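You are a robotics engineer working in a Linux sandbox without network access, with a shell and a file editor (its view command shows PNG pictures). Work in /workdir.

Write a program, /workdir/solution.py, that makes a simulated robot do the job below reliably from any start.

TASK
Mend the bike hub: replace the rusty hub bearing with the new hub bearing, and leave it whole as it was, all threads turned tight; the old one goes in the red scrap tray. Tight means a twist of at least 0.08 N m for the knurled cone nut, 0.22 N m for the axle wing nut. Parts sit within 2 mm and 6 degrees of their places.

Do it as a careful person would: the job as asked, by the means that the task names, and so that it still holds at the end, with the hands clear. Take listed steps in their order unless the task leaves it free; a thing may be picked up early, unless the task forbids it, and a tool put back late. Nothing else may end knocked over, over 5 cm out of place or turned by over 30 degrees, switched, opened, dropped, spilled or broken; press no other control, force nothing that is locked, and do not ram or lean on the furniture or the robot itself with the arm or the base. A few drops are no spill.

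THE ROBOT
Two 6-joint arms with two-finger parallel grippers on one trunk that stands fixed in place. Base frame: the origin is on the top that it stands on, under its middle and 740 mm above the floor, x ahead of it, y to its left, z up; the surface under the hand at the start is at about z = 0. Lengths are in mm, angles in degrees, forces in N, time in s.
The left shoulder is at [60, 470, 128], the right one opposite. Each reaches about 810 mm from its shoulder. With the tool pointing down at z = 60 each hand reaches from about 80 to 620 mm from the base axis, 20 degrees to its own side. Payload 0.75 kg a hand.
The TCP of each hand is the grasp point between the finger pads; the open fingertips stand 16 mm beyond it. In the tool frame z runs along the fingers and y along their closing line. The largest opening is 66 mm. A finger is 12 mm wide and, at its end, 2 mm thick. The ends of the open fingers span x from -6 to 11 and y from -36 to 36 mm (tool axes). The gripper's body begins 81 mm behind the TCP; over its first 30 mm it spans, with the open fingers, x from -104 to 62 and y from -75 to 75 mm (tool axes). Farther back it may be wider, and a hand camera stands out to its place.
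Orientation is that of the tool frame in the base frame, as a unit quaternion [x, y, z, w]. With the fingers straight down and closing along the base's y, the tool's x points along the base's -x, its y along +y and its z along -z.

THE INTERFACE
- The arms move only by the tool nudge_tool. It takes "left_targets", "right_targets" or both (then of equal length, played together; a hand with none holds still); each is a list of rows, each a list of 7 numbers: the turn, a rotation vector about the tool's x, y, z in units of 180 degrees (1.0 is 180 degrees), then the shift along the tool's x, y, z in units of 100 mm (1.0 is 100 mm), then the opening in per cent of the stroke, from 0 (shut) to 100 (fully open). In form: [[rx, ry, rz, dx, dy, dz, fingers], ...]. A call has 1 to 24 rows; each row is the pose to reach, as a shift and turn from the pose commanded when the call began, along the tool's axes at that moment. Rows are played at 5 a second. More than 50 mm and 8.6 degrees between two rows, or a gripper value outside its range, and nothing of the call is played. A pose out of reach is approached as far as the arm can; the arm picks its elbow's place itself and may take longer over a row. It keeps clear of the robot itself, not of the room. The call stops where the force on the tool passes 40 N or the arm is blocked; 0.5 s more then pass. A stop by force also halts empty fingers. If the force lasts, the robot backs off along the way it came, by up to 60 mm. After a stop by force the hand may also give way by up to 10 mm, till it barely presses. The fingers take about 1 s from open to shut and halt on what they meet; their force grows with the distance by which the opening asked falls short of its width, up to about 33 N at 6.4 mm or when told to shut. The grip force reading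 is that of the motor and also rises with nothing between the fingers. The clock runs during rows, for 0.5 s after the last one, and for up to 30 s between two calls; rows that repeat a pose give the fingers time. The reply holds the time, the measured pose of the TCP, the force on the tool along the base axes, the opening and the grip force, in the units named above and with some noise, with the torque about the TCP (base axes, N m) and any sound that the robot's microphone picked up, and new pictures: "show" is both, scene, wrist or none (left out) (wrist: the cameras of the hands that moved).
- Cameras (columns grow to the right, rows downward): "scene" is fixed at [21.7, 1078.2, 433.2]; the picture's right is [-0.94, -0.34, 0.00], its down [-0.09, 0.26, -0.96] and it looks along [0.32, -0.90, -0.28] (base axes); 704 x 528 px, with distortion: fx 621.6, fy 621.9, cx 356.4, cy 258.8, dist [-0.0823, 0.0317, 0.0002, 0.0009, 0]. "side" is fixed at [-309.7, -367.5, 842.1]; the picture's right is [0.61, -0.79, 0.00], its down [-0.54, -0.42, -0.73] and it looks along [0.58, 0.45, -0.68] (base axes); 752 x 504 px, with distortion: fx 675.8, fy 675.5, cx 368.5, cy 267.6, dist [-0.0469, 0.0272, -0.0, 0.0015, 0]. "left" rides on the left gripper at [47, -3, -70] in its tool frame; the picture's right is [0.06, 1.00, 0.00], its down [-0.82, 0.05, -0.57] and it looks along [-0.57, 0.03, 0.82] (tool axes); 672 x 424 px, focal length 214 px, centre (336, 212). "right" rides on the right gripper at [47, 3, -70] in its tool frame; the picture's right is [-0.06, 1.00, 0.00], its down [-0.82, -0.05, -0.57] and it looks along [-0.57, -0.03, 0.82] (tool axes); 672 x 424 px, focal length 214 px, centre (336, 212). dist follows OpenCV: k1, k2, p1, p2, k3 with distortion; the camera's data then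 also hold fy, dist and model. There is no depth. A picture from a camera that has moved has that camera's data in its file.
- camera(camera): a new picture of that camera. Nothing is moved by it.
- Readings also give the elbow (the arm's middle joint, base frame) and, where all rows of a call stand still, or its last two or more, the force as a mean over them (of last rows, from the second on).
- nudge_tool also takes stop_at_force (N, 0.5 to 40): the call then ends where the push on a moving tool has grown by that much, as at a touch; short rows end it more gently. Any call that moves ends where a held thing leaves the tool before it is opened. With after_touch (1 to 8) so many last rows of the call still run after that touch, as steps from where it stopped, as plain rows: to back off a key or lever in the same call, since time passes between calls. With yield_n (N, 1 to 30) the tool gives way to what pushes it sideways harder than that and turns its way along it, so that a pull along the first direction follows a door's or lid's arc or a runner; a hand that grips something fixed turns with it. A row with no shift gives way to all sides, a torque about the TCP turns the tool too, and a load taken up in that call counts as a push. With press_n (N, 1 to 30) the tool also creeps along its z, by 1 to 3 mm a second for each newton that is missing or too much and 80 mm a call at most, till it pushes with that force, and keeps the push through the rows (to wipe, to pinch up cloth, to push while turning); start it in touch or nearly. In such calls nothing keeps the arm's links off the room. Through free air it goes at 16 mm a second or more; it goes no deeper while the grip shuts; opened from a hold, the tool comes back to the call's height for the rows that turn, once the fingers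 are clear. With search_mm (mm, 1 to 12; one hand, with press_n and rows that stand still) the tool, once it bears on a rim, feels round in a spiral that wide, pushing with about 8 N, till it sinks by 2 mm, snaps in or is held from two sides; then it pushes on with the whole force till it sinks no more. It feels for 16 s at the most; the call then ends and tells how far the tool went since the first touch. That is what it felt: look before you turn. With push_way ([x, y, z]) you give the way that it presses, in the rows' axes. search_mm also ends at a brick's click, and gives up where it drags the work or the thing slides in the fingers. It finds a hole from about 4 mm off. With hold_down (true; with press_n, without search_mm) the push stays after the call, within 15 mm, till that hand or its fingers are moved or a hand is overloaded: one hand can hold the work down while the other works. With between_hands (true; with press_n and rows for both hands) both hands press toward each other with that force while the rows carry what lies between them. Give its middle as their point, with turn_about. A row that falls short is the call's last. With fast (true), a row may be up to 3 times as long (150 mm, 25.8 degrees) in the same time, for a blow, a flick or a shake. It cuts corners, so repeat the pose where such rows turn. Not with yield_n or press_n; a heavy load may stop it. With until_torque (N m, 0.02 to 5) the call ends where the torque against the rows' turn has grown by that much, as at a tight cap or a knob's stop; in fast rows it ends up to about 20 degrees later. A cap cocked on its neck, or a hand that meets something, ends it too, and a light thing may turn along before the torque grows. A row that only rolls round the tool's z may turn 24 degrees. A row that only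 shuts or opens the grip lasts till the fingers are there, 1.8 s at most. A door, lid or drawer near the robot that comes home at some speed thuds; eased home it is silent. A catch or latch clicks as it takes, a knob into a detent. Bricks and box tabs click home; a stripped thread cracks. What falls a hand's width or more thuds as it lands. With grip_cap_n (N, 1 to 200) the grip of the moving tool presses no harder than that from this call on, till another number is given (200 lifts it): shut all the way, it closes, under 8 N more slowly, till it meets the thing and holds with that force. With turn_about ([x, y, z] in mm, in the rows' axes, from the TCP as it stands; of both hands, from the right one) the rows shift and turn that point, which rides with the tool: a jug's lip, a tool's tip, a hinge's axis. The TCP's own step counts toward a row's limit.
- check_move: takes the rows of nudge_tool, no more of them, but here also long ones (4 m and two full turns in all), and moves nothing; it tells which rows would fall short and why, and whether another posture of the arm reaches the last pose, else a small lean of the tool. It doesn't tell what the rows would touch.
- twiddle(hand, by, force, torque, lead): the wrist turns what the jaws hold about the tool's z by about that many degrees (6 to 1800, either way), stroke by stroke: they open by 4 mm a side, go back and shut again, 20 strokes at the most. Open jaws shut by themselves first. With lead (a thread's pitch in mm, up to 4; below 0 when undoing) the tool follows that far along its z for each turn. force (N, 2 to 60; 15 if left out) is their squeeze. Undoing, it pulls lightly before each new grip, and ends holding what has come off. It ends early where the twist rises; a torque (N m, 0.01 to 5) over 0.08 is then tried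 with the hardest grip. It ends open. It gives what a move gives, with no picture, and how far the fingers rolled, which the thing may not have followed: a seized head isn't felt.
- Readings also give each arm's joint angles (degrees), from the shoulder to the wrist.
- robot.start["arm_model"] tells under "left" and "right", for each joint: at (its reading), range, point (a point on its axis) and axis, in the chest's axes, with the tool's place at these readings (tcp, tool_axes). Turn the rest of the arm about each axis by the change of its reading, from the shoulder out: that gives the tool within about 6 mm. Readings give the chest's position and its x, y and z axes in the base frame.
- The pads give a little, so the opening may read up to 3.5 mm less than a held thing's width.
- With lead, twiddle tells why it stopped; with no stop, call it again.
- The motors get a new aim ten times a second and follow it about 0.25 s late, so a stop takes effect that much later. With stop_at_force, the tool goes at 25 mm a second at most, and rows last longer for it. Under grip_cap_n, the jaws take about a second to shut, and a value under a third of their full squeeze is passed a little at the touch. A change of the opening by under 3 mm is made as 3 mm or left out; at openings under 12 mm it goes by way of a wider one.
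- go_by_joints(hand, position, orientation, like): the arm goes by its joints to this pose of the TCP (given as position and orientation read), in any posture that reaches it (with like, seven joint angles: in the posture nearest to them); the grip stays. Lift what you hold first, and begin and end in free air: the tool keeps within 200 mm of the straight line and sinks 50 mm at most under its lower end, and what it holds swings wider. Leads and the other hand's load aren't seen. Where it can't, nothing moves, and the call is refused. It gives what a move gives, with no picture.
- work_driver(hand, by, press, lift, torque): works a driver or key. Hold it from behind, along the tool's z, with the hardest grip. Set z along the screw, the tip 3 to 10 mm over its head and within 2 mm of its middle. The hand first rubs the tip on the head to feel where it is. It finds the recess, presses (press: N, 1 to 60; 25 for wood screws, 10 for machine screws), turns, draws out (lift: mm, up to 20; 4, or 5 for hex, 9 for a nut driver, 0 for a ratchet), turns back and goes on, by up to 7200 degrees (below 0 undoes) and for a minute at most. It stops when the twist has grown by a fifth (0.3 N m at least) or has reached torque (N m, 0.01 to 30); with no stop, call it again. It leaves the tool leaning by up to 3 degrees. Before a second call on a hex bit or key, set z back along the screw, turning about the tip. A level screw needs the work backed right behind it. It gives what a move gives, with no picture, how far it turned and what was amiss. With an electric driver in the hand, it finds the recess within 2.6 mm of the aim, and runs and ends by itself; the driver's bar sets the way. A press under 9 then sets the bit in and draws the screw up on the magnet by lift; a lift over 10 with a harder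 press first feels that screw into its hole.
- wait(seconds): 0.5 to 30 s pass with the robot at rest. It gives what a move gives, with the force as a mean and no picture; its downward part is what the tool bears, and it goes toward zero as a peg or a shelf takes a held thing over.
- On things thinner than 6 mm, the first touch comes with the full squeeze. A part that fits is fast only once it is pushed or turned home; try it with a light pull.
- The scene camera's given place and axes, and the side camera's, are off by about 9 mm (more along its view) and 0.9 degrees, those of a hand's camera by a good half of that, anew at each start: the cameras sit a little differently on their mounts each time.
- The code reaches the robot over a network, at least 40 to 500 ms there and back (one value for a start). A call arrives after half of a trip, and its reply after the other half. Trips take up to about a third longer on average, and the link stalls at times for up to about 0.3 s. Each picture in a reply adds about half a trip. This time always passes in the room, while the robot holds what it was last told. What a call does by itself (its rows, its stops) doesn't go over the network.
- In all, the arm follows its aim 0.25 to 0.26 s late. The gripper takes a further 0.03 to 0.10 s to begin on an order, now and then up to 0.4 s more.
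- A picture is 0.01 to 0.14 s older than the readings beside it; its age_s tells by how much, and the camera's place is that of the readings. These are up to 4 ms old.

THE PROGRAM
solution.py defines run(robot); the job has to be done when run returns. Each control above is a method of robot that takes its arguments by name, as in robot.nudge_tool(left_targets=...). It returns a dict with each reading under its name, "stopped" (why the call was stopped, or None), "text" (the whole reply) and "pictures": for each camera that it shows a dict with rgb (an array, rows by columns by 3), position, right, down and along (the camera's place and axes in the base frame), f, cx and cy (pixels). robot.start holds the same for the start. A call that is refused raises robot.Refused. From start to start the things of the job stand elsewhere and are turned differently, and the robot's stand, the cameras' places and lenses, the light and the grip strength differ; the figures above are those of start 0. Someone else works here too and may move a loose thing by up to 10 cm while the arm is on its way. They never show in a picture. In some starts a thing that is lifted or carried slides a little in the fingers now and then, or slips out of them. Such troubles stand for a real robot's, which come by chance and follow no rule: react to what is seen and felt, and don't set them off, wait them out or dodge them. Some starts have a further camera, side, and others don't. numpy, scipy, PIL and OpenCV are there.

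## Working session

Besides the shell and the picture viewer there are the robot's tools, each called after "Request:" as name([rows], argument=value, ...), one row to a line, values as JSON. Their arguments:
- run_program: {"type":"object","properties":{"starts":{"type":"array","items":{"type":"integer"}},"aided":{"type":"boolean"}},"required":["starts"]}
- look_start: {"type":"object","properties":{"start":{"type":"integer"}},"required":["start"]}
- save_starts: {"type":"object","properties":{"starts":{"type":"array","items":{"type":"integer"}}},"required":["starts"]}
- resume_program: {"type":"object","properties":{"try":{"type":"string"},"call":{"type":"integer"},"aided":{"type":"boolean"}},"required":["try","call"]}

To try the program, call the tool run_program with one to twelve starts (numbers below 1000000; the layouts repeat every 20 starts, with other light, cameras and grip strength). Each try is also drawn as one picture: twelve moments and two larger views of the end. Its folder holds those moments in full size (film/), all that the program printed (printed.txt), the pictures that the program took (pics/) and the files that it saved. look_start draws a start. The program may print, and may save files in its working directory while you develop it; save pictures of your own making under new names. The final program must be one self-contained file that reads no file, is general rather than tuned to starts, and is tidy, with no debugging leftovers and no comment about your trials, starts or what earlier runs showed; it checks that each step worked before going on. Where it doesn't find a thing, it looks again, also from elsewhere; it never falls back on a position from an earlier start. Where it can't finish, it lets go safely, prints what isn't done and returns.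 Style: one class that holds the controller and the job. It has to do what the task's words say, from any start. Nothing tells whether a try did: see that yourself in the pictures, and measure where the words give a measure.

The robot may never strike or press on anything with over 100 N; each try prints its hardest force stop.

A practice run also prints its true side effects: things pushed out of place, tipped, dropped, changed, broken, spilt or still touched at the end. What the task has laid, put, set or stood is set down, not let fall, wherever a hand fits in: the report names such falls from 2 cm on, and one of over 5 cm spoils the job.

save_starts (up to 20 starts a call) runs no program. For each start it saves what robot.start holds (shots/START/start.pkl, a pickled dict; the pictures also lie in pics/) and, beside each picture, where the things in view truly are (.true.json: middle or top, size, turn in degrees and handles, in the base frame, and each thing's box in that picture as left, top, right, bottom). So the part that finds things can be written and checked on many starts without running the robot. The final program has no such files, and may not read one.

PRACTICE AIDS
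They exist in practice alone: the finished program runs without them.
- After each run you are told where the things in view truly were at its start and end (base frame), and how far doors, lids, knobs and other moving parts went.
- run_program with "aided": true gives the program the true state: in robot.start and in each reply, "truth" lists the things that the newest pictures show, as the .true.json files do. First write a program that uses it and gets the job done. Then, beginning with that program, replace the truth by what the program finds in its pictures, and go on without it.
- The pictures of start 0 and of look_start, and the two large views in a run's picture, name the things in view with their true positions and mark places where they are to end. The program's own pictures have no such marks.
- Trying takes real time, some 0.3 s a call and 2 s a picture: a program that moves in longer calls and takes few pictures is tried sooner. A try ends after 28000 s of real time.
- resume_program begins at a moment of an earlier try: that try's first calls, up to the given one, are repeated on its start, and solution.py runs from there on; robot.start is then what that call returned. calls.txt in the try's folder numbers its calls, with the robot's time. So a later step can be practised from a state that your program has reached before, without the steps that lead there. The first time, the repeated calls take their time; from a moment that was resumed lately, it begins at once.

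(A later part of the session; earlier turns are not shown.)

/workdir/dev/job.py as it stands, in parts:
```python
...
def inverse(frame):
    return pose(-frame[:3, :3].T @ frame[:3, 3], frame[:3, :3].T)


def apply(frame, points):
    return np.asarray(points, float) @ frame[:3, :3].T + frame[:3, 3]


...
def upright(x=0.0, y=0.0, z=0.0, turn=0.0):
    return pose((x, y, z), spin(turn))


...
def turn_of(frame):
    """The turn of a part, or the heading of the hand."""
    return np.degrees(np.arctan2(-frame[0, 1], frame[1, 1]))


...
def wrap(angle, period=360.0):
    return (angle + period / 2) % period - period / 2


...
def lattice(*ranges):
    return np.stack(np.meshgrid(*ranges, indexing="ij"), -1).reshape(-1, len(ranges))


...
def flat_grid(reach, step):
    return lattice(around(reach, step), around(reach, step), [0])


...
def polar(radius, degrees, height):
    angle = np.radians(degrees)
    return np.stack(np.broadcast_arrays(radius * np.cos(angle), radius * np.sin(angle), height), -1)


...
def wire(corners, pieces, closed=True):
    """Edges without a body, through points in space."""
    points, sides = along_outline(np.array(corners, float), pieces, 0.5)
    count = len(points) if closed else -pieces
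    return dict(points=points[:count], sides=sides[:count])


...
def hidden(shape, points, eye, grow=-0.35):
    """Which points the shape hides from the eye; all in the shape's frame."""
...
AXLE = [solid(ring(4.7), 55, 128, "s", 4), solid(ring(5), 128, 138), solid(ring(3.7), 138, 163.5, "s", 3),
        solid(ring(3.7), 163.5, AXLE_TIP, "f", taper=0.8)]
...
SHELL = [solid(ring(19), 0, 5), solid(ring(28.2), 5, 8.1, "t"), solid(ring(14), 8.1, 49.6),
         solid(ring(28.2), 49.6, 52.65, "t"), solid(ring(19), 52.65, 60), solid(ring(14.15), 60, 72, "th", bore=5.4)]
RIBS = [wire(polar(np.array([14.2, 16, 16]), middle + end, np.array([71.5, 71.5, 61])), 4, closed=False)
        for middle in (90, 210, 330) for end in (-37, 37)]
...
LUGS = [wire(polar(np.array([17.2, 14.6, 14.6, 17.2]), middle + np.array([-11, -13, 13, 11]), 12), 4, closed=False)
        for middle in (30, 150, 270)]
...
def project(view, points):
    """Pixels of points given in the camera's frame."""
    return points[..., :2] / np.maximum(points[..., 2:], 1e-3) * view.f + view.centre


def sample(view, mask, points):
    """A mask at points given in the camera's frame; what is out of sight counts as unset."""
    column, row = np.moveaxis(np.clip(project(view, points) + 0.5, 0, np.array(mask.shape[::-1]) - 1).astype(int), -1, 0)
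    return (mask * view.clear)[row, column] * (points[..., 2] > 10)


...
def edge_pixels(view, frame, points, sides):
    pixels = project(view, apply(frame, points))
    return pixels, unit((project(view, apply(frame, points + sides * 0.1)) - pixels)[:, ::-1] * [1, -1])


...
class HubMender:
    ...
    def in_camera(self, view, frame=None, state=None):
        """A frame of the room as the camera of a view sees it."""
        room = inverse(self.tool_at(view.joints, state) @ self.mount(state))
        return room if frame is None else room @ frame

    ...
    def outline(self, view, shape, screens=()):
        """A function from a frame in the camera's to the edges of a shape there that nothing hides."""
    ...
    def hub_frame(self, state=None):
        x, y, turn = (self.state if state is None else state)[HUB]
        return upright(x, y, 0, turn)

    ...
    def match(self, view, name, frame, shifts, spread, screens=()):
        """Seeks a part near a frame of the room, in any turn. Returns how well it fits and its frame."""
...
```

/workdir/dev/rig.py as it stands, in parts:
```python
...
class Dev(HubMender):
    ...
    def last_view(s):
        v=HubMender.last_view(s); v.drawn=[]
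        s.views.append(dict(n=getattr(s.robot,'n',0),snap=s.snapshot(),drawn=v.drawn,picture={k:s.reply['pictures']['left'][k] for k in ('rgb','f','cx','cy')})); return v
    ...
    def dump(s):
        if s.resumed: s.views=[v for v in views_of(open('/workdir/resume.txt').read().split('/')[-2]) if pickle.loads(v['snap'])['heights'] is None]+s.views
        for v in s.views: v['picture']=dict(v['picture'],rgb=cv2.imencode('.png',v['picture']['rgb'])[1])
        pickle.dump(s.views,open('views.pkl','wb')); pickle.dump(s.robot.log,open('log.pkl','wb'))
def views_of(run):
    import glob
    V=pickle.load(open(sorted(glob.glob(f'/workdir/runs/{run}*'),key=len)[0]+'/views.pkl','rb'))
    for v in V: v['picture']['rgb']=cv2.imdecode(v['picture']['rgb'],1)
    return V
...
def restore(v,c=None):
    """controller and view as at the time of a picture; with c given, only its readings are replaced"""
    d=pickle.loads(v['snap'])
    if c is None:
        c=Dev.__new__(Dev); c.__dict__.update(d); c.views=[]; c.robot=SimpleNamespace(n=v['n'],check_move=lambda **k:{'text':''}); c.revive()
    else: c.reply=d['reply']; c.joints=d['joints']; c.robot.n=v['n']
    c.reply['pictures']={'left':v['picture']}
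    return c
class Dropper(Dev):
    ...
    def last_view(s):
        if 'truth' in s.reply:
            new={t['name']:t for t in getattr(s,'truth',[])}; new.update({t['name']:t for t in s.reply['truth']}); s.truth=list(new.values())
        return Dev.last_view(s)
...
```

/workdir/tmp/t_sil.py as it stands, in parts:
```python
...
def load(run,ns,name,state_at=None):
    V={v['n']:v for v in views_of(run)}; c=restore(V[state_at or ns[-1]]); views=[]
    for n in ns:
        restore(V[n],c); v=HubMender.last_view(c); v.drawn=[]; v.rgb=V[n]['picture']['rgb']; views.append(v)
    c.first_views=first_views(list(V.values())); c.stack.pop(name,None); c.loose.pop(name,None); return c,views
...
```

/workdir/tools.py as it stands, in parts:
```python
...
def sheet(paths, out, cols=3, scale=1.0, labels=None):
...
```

View /workdir/tmp/a.png

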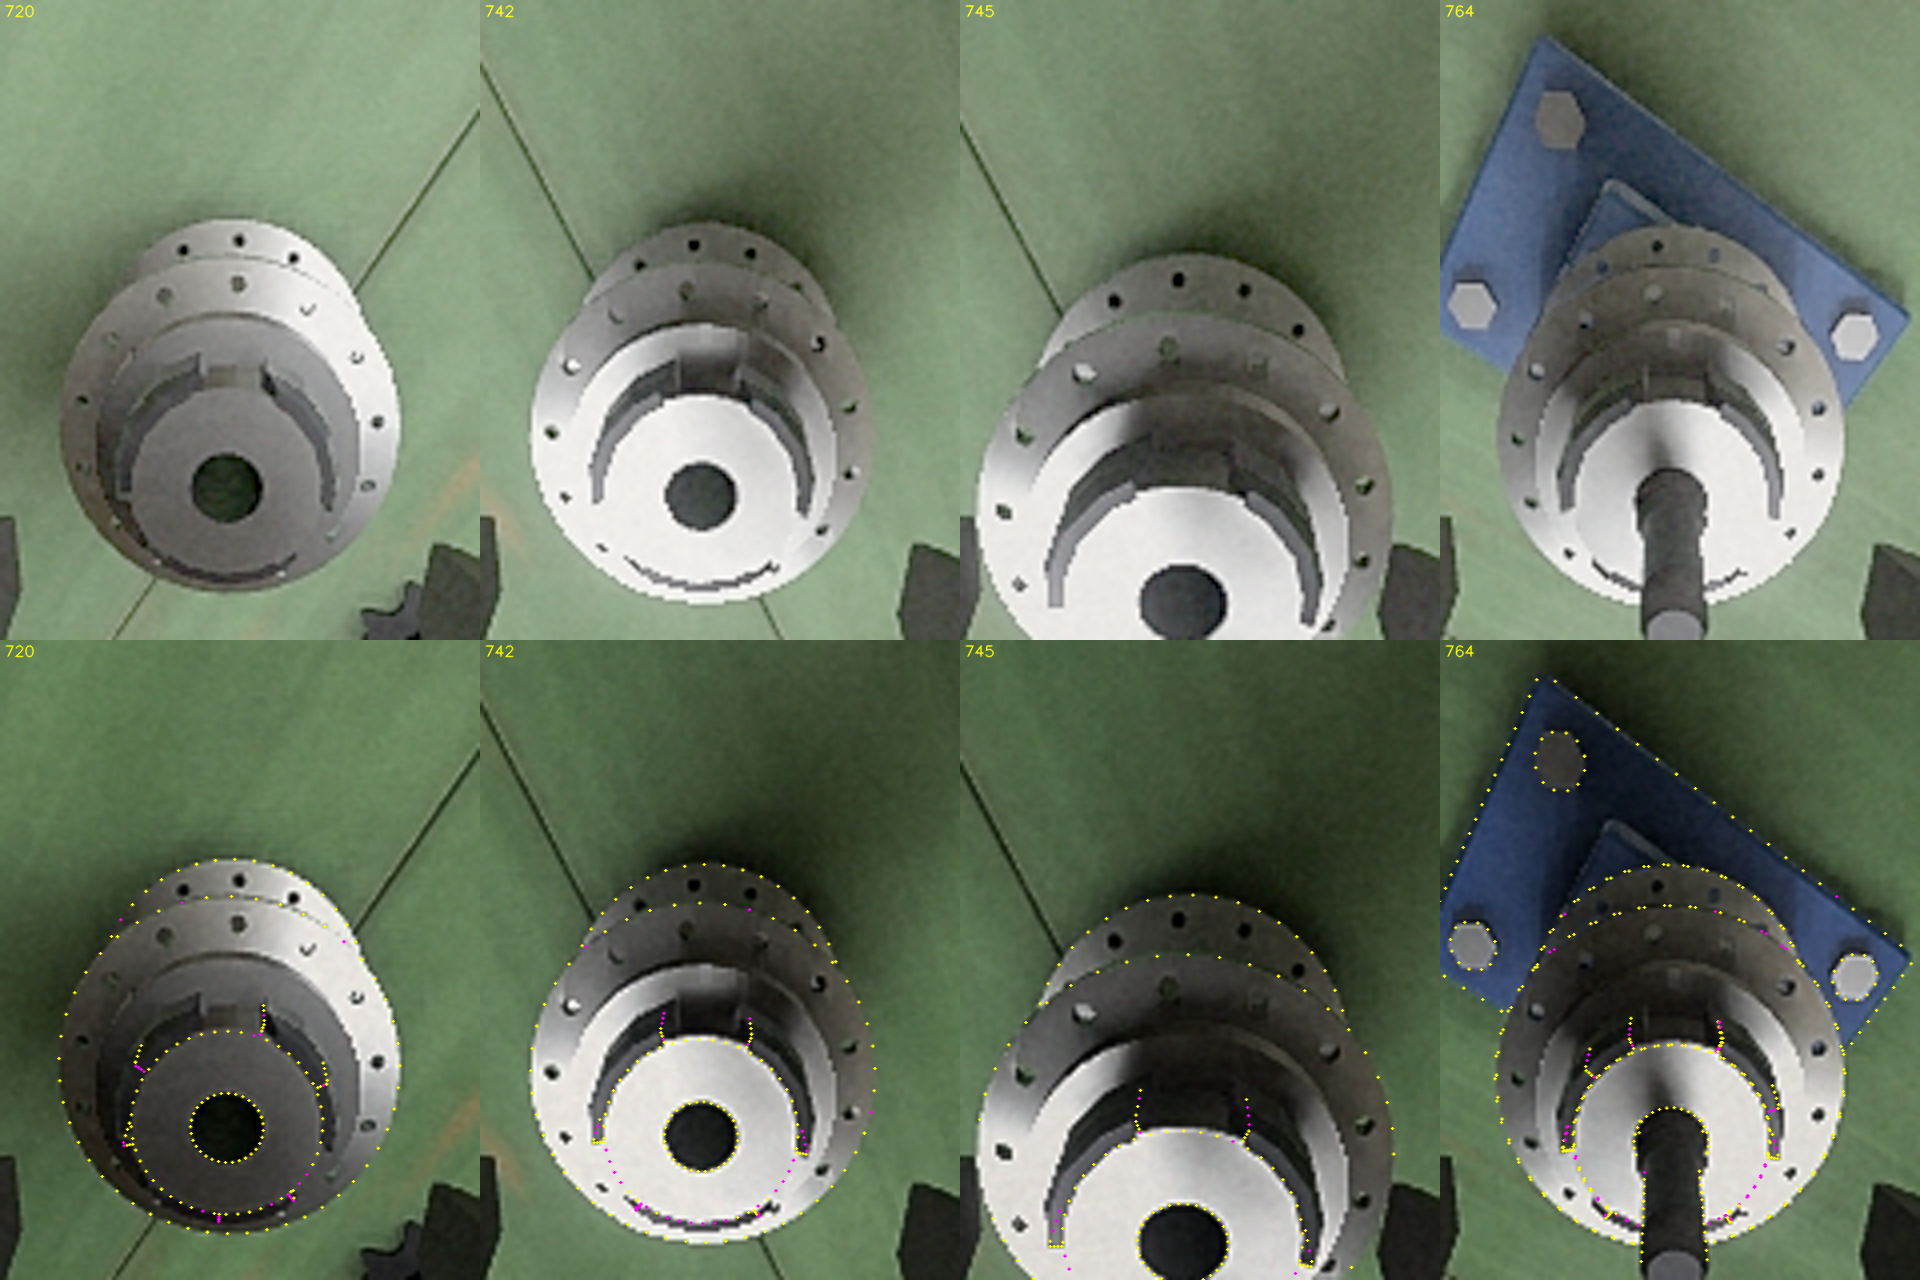

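```bash
cd /workdir; cat > tmp/t_turn0.py <<'E'
import sys,glob,re; sys.path.insert(0,'/workdir/dev')
from rig import *
S=[]
for d in sorted(glob.glob('runs/04[12367]*')+glob.glob('runs/03[5-9]*')):
    run=d[5:]
    try: V={v['n']:v for v in views_of(run)}; L=open(d+'/notes.txt').read().split('\n')
    except Exception: continue
    seen={}
    for l in L:
        m=re.match(r'\[(\d+)\] match (shell|sprocket) \[([^\]]*)\] (\S+) \[[^\]]*\] (\S+) (\S+)',l)
        if m: seen.setdefault(int(m[1]),[]).append((m[2],np.array(m[3].split(),float),float(m[4]),float(m[5])))
    line={'shell':[],'sprocket':[]}
    for n,ms in seen.items():
        if len(ms)==1 and n in V and ms[0][3]>0.6:
            name,p,t,share=ms[0]; snap=pickle.loads(V[n]['snap'])
            if name in snap['loose']: exp=turn_of(snap['loose'][name])
            else: exp=snap['turns'].get(name,snap['turns'].get('sprocket',0))
            S.append(dict(run=run,n=n,name=name,p=p,t=t,exp=exp,v={k:V[n][k] for k in('n','snap','picture')})); line[name].append(round(wrap(t-exp,120)))
    print(run,line)
pickle.dump(S,open('tmp/turns.pkl','wb')); print(len(S))
E
python3 tmp/t_turn0.py
```

```text
035_start6 {'shell': [], 'sprocket': []}
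036_start6 {'shell': [], 'sprocket': []}
037_start16 {'shell': [1, 0], 'sprocket': [-2, 0]}
037_start17 {'shell': [0, 0, 0, 0, 0], 'sprocket': [0, 0, 0, 0, 23]}
037_start6 {'shell': [7, 3, -1, 2, -3, -1, -42, 3, 1, 6], 'sprocket': [1, 0, 0, 0, 23]}
038_start0 {'shell': [], 'sprocket': []}
038_start13 {'shell': [], 'sprocket': []}
038_start5 {'shell': [], 'sprocket': [1]}
039_start1 {'shell': [-41, 1, 40, -34, -1, -34, 45, -45, 34], 'sprocket': [0]}
039_start10 {'shell': [], 'sprocket': [0]}
039_start12 {'shell': [4], 'sprocket': [1]}
039_start15 {'shell': [], 'sprocket': [0]}
039_start18 {'shell': [], 'sprocket': [0]}
039_start4 {'shell': [-1], 'sprocket': [0, 1, 0]}
039_start7 {'shell': [], 'sprocket': []}
039_start8 {'shell': [], 'sprocket': []}
039_start9 {'shell': [1], 'sprocket': [2]}
041_start100 {'shell': [-23, 0, 0, -1, 1], 'sprocket': [23, -23, 0, 0, 0]}
041_start101 {'shell': [], 'sprocket': []}
041_start103 {'shell': [1, -2, 0, 39, -39], 'sprocket': [0, 0, 0, 0, 0]}
041_start107 {'shell': [0, 1, -1, 0, 2], 'sprocket': [0, 0, 0, 0, 0]}
041_start109 {'shell': [0, 2, -1, -1, 7], 'sprocket': [1, 0, 0, 0, -1]}
041_start111 {'shell': [], 'sprocket': []}
042_start101 {'shell': [1, 1, 2, -1, 5], 'sprocket': [0, 0, 0, 0, 0]}
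042_start102 {'shell': [-1, -1, 1, 0, 2], 'sprocket': [0, 0, 0, 0, 0]}
042_start111 {'shell': [1, 0, 0, 0, -15], 'sprocket': [0, 0, 0, 0, 0]}
043_start104 {'shell': [-22, 0, 1, 0, 0], 'sprocket': [23, -22, 0, 0, 23]}
043_start105 {'shell': [0, 0, 0, 0, 0], 'sprocket': [1, 0, 0, 0, 22]}
043_start106 {'shell': [0, -3, 4, -2, 0], 'sprocket': [1, 0, 0, 0, 22]}
043_start108 {'shell': [3, 0, 1, -2, 0], 'sprocket': [1, 0, 0, 0, 0]}
043_start110 {'shell': [0, -1, 0, 0, -2], 'sprocket': [0, 0, 0, 0, 0]}
043_start112 {'shell': [-21, 1, -2, 0, 0], 'sprocket': [22, -22, 0, 0, 23]}
046_start114 {'shell': [5, 2, -3, 1, 3], 'sprocket': [0, 0, 0, 0, 0]}
046_start115 {'shell': [0, -3, 2, 1, 5], 'sprocket': [0, 0, 0, 0, 0]}
046_start116 {'shell': [6, 0, 2, -1, 3], 'sprocket': [-1, 0, 0, 0, 0]}
046_start117 {'shell': [-23, 0, 0, 0, -1], 'sprocket': [23, -22, 0, 0, 0]}
046_start118 {'shell': [11, -10, 0, 0, -1], 'sprocket': [0, 0, 0, 0, 0]}
046_start119 {'shell': [0, 3, -3, 0, 4], 'sprocket': [1, 0, 0, 0, 0]}
047_start200 {'shell': [-1], 'sprocket': [0, 0, 0, 0]}
047_start205 {'shell': [0, 58, 37, 0, 34, 51, -39, 0, -1, -46], 'sprocket': [1, 0, 0, 0, 0, 0]}
047_start213 {'shell': [-22, -20, 42, 42, 7, -46], 'sprocket': [24, 0, 0, 0]}
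272
```

```bash
cd /workdir; cat > tmp/t_turn1.py <<'E'
import sys; sys.path.insert(0,'/workdir/dev')
from rig import *; from tools import sheet
S=[s for s in pickle.load(open('tmp/turns.pkl','rb')) if s['name']==sys.argv[1]]
S=S[int(sys.argv[2])::int(sys.argv[3])][:24]; ims=[]
for s in S:
    c=restore(s['v']); c.quiet=True; v=c.last_view(); name=s['name']
    share,f=c.match(v,name,upright(*s['p'],s['t']),flat_grid(2,1),(1,1,2,.3,.3)); seen=c.in_camera(v,f)
    z=71.8 if name=='shell' else 12; R=22 if name=='shell' else 24
    g=lattice(np.linspace(R,-R,300),np.linspace(-R,R,300),[z])[:,[1,0,2]]
    px=project(v,apply(seen,g)).reshape(300,300,2).astype(np.float32)
    im=cv2.remap(s['v']['picture']['rgb'][...,::-1].copy(),px,None,cv2.INTER_CUBIC); im=(255*(im/255.)**.6).astype('uint8'); ims.append(im)
sheet(ims,'tmp/a.png',6,labels=[s['run'][-3:]+' %d %d'%(s['n'],wrap(s['t']-s['exp'],120)) for s in S])
E
python3 tmp/t_turn1.py shell 30 4
```

```text
(no output)
```

View /workdir/tmp/a.png

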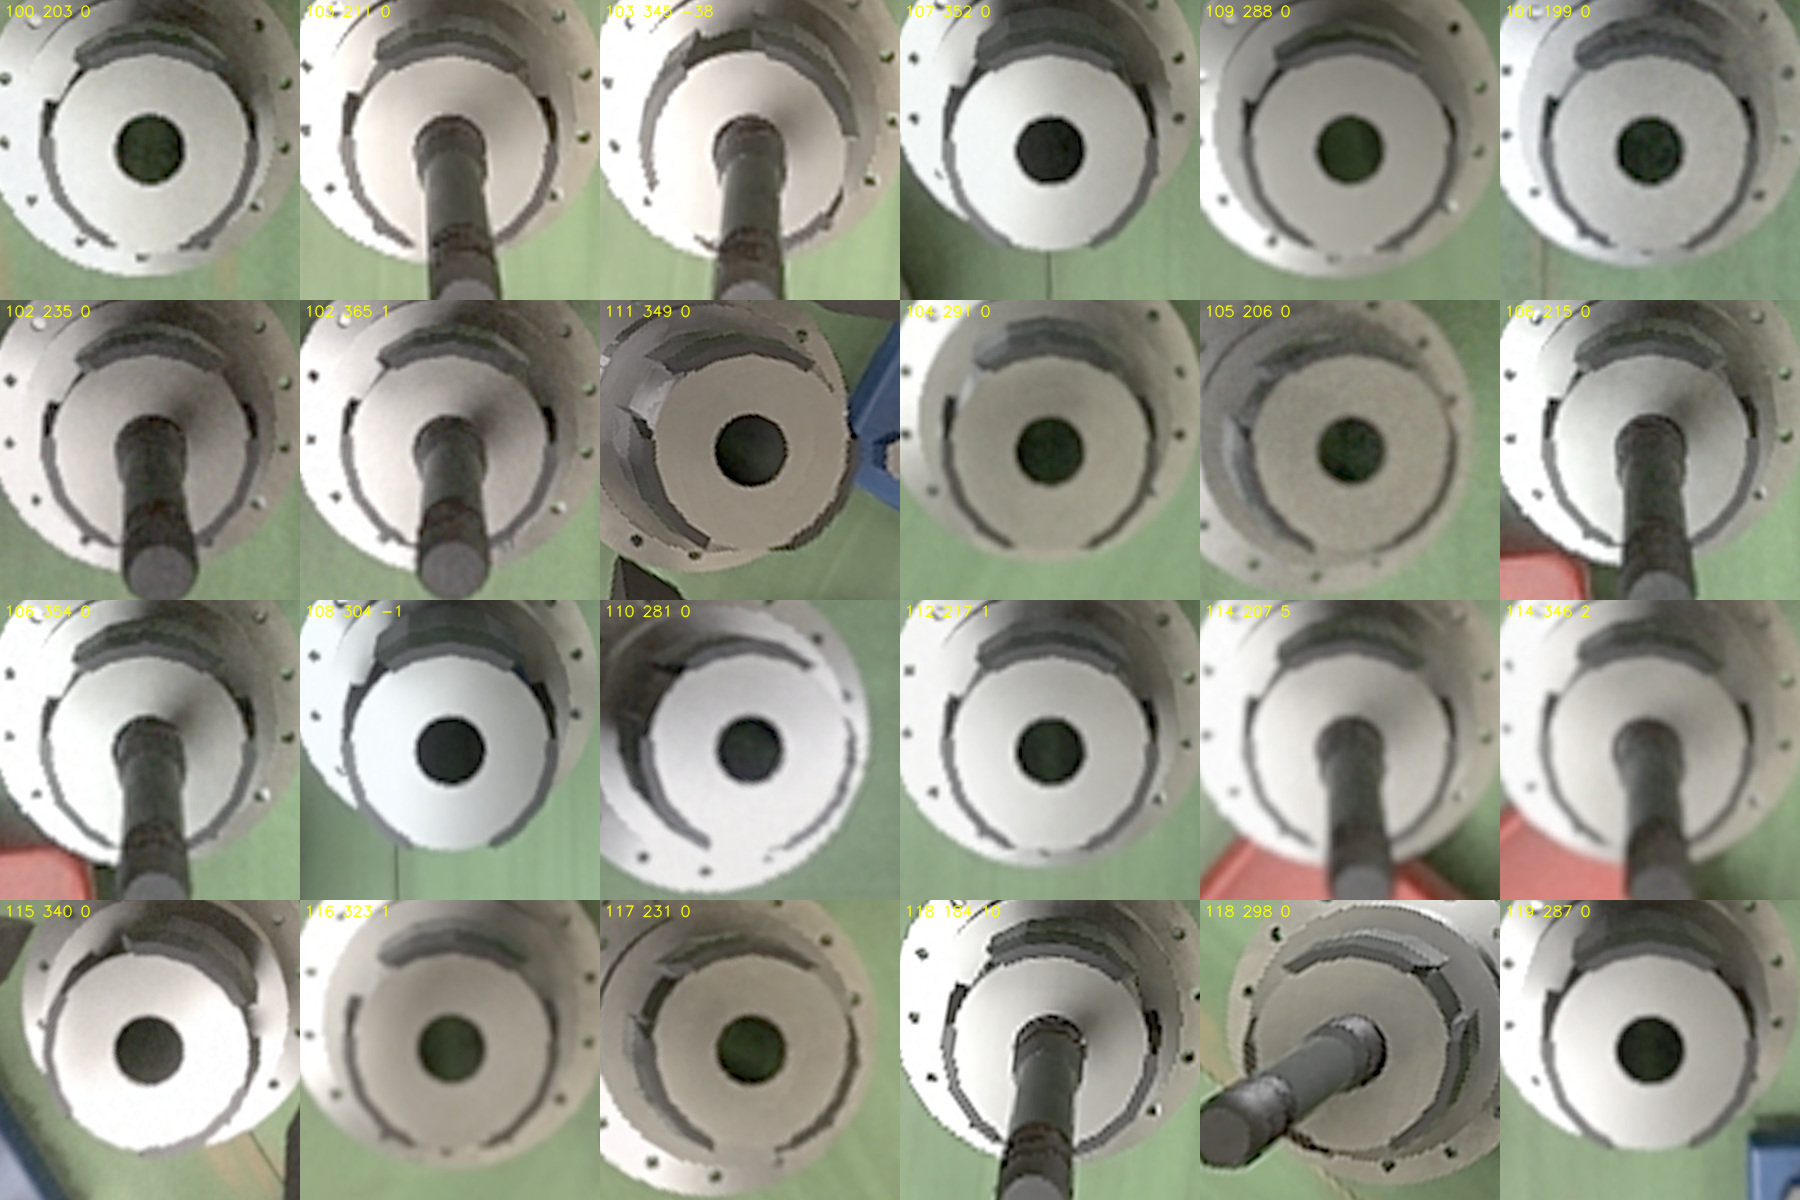

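```bash
cd /workdir; cat > tmp/t_turn2.py <<'E'
import sys; sys.path.insert(0,'/workdir/dev')
from rig import *; import job
from multiprocessing import Pool
S=[s for s in pickle.load(open('tmp/turns.pkl','rb')) if s['name']=='shell']
def arcs(r,z,n=10,half=33): return [wire(polar(r,m+np.linspace(-half,half,n+1),z),1,closed=False) for m in (90,210,330)]
ENDS=[wire(polar(np.array([14.2,16]),m+e,71.8),3,closed=False) for m in (90,210,330) for e in (-37,37)]
VAR=dict(old=RIBS,outer=RIBS+arcs(15.9,72.05),outer16=RIBS+arcs(15.9,72.05,16),both=RIBS+arcs(15.9,72.05,12)+arcs(14.2,72.05,12),ends=ENDS+arcs(15.9,72.05,12)+arcs(14.2,72.05,12))
T=np.arange(-60,60,1.5)
def one(s):
    c=restore(s['v']); c.quiet=True; v=c.last_view(); scr=[(AXLE,c.in_camera(v,c.hub_frame()))] if s['p'][2]>30 else []
    share,f=c.match(v,'shell',upright(*s['p'],s['t']),flat_grid(2,1),(1,1,2,.3,.3),scr); seen=c.in_camera(v,upright(*f[:3,3],s['t']))
    A=np.arange(0,360,1.5); P=polar(15.05,A,72); px=project(v,apply(seen,P)).astype(np.float32)
    col=np.log(cv2.remap(v.soft,px[None],None,cv2.INTER_LINEAR)[0]); ok=sample(v,v.clear,apply(seen,P))>0
    for sh,fr in scr: b=inverse(fr); ok&=~hidden(sh,apply(b@seen,P),b[:3,3],1.0)
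    U=[]
    for t in T:
        rib=np.abs(wrap(A-90-t,120))<37; d=np.minimum(np.linalg.norm(col-np.median(col[rib&ok],0),axis=1),0.4); U.append(d[~rib&ok].mean()-d[rib&ok].mean())
    out=dict(uni=np.array(U))
    for k,w in VAR.items():
        o=c.outline(v,SHELL+w,scr); sc=[]
        for t in T:
            fr=seen@upright(turn=t); p,sd=o(fr); at,nm=edge_pixels(v,fr,p,sd); at=at.astype(np.float32)[None]
            ac=sum(cv2.remap(v.slopes[j],at,None,cv2.INTER_LINEAR)*nm[:,j,None] for j in (0,1)); sc.append(np.minimum(np.linalg.norm(ac,axis=2),.15).mean())
        out[k]=np.array(sc)
    return out
R=Pool(2).map(one,S); pickle.dump(R,open('tmp/turn_scores.pkl','wb'))
for k in R[0]: 
    print(k,'disagree with old by >8:',[(s['run'][-3:],s['n'],int(T[r[k].argmax()])) for s,r in zip(S,R) if abs(T[r[k].argmax()])>8])
    M=[(r[k].max()-r[k][np.abs(wrap(T-T[r[k].argmax()],120))>15].max())/(r[k].max()-r[k].min()) for r in R]; print('   margins',np.percentile(M,[0,2,5,10,50]).round(2))
E
OMP_NUM_THREADS=1 OPENBLAS_NUM_THREADS=1 python3 tmp/t_turn2.py
```

```text
uni disagree with old by >8: [('t16', 199, 40), ('t16', 216, -15), ('rt6', 297, -27), ('rt6', 307, -21), ('rt6', 333, 13), ('rt1', 374, -39), ('rt1', 396, 33), ('rt1', 402, 31), ('rt1', 413, 31), ('rt1', 419, -12), ('rt1', 429, 36), ('rt1', 431, 12), ('t12', 302, -22), ('100', 188, -16), ('100', 302, 12), ('103', 226, 46), ('103', 316, -45), ('103', 319, -25), ('103', 345, -24), ('107', 352, 10), ('109', 182, 39), ('109', 196, -24), ('109', 288, -28), ('109', 290, -13), ('102', 235, -9), ('102', 254, -15), ('111', 221, 19), ('104', 196, 9), ('104', 316, 9), ('106', 215, -16), ('106', 330, -13), ('110', 208, -18), ('112', 201, 37), ('114', 223, -27), ('114', 317, -18), ('115', 255, 39), ('115', 337, -45), ('115',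 340, -46), ('116', 200, 40), ('116', 217, -22), ('116', 323, 52), ('116', 326, 33), ('118', 274, 9), ('119', 197, 9), ('119', 284, 9), ('119', 287, 13), ('205', 437, 36), ('205', 456, 25), ('205', 609, -34), ('205', 611, 31), ('205', 720, -12), ('205', 742, 10), ('205', 764, 34), ('213', 379, -18), ('213', 394, 39), ('213', 413, -37), ('213', 544, 55), ('213', 546, 10)]
   margins [0.01 0.02 0.03 0.06 0.22]
old disagree with old by >8: [('rt1', 374, -9), ('rt1', 380, -12), ('rt1', 402, -48), ('rt1', 419, -43), ('rt1', 429, -49), ('100', 302, 10), ('103', 319, -43), ('101', 278, 12), ('111', 371, -46), ('115', 340, 34), ('205', 609, -46), ('205', 611, 25)]
   margins [0.01 0.01 0.04 0.07 0.27]
outer disagree with old by >8: [('rt1', 374, -46), ('rt1', 380, 25), ('rt1', 402, 25), ('rt1', 429, 25), ('103', 319, -42), ('115', 340, 34), ('205', 437, -45), ('205', 611, 25), ('205', 720, 43), ('205', 764, 48), ('213', 394, 42), ('213', 413, -43), ('213', 544, -45)]
   margins [0.   0.04 0.08 0.15 0.37]
outer16 disagree with old by >8: [('rt1', 374, -51), ('rt1', 380, 40), ('rt1', 402, 25), ('rt1', 429, 25), ('103', 319, -22), ('115', 340, 34), ('205', 437, -45), ('205', 611, 25), ('205', 720, 43), ('205', 764, 48), ('213', 394, 42), ('213', 413, -40), ('213', 544, -45)]
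   margins [0.   0.04 0.09 0.17 0.38]
both disagree with old by >8: [('rt1', 374, -51), ('rt1', 380, -51), ('rt1', 396, 46), ('rt1', 402, 25), ('rt1', 413, 46), ('rt1', 429, 48), ('103', 319, -42), ('115', 340, 34), ('205', 437, -45), ('205', 609, -46), ('205', 611, 25), ('205', 720, 43), ('205', 764, 46), ('213', 394, 42), ('213', 413, -40), ('213', 544, -45)]
   margins [0.01 0.03 0.08 0.2  0.4 ]
ends disagree with old by >8: [('rt6', 317, 27), ('rt1', 374, -46), ('rt1', 380, -57), ('rt1', 396, 46), ('rt1', 402, 25), ('rt1', 413, 46), ('rt1', 429, 40), ('rt1', 431, 12), ('103', 319, -36), ('115', 340, 49), ('118', 184, -9), ('205', 437, -37), ('205', 609, -34), ('205', 611, 25), ('205', 720, 36), ('205', 764, 46), ('213', 394, 40), ('213', 413, -39), ('213', 544, -45)]
   margins [0.04 0.06 0.08 0.16 0.29]
```

```bash
cd /workdir; cat > tmp/t_turn3.py <<'E'
import sys; sys.path.insert(0,'/workdir/dev')
from rig import *; from tools import sheet
S=[s for s in pickle.load(open('tmp/turns.pkl','rb')) if s['name']=='shell']; R=pickle.load(open('tmp/turn_scores.pkl','rb')); T=np.arange(-60,60,1.5); ims=[];lab=[]
for s,r in zip(S,R):
    t=T[r['both'].argmax()]; m=(r['both'].max()-r['both'][np.abs(wrap(T-t,120))>15].max())/np.ptp(r['both'])
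    if abs(t)<8 and m>0.17: continue
    c=restore(s['v']); c.quiet=True; v=c.last_view()
    share,f=c.match(v,'shell',upright(*s['p'],s['t']),flat_grid(2,1),(1,1,2,.3,.3)); seen=c.in_camera(v,upright(*f[:3,3],s['t']+t))
    g=lattice(np.linspace(24,-24,270),np.linspace(-24,24,270),[71.8])[:,[1,0,2]]
    im=cv2.remap(s['v']['picture']['rgb'][...,::-1].copy(),project(v,apply(seen,g)).reshape(270,270,2).astype(np.float32),None,cv2.INTER_CUBIC); ims.append((255*(im/255.)**.6).astype('uint8')); lab.append('%s %d t%d m%.2f'%(s['run'][-3:],s['n'],t,m))
sheet(ims,'tmp/a.png',7,labels=lab); print(len(ims),len(S))
E
python3 tmp/t_turn3.py
```

```text
20 141
```

View /workdir/tmp/a.png

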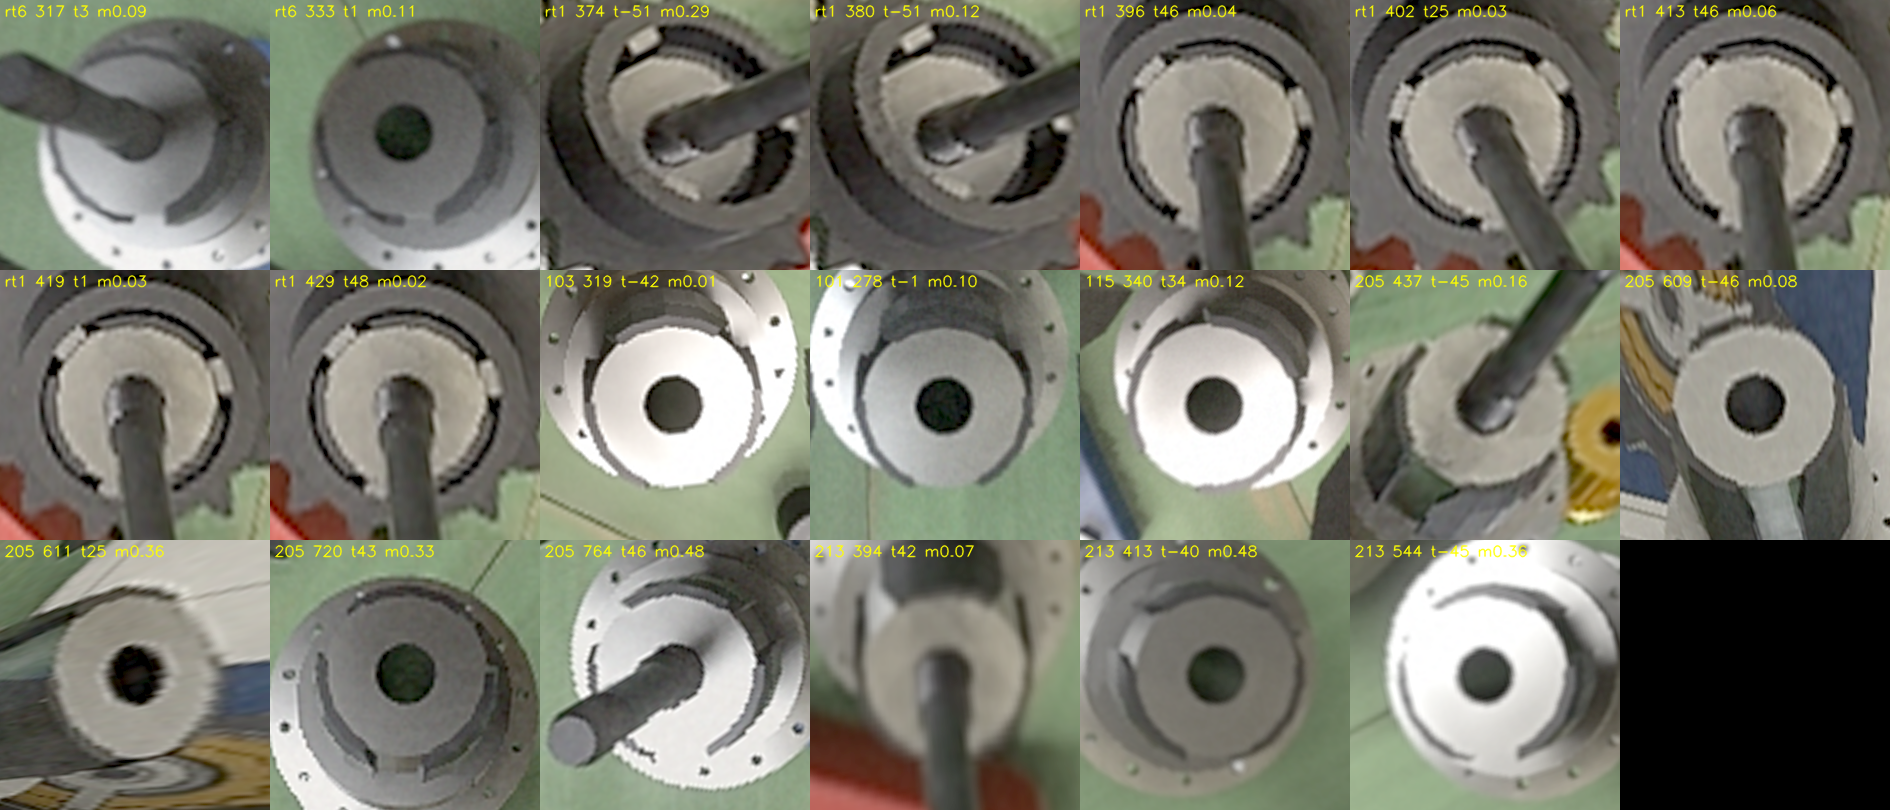

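```bash
cd /workdir; cat > tmp/t_turn4.py <<'E'
import sys; sys.path.insert(0,'/workdir/dev')
from rig import *; from tools import sheet
S=[s for s in pickle.load(open('tmp/turns.pkl','rb')) if s['name']=='sprocket']; ims=[];lab=[]
A=[s for s in S if s['p'][2]>50 and wrap(s['t']-s['exp'],120)>15][:7]+[s for s in S if s['p'][2]>50 and abs(wrap(s['t']-s['exp'],120))<5][::6][:5]+[s for s in S if s['p'][2]<50][::14][:6]
for s in A:
    c=restore(s['v']); c.quiet=True; v=c.last_view(); t=s['exp'] if s['p'][2]>50 else s['t']
    seen=c.in_camera(v,c.match(v,'sprocket',upright(*s['p'],s['t']),flat_grid(2,1),(1,1,2,.3,.3))[1]); seen=seen@upright(turn=t-turn_of(inverse(c.in_camera(v))@seen))
    g=lattice(np.linspace(24,-24,320),np.linspace(-24,24,320),[12])[:,[1,0,2]]
    im=cv2.remap(s['v']['picture']['rgb'][...,::-1].copy(),project(v,apply(seen,g)).reshape(320,320,2).astype(np.float32),None,cv2.INTER_CUBIC); im=(255*(im/255.)**.6).astype('uint8')
    for w in LUGS:
        for p in w['points']: cv2.circle(im,(int((p[0]+24)*319/48),int((24-p[1])*319/48)),1,(0,255,255),-1)
    ims.append(im); lab.append('%s %d %d'%(s['run'][-3:],s['n'],wrap(s['t']-s['exp'],120)))
sheet(ims,'tmp/a.png',6,labels=lab)
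E
python3 tmp/t_turn4.py
```

```text
(no output)
```

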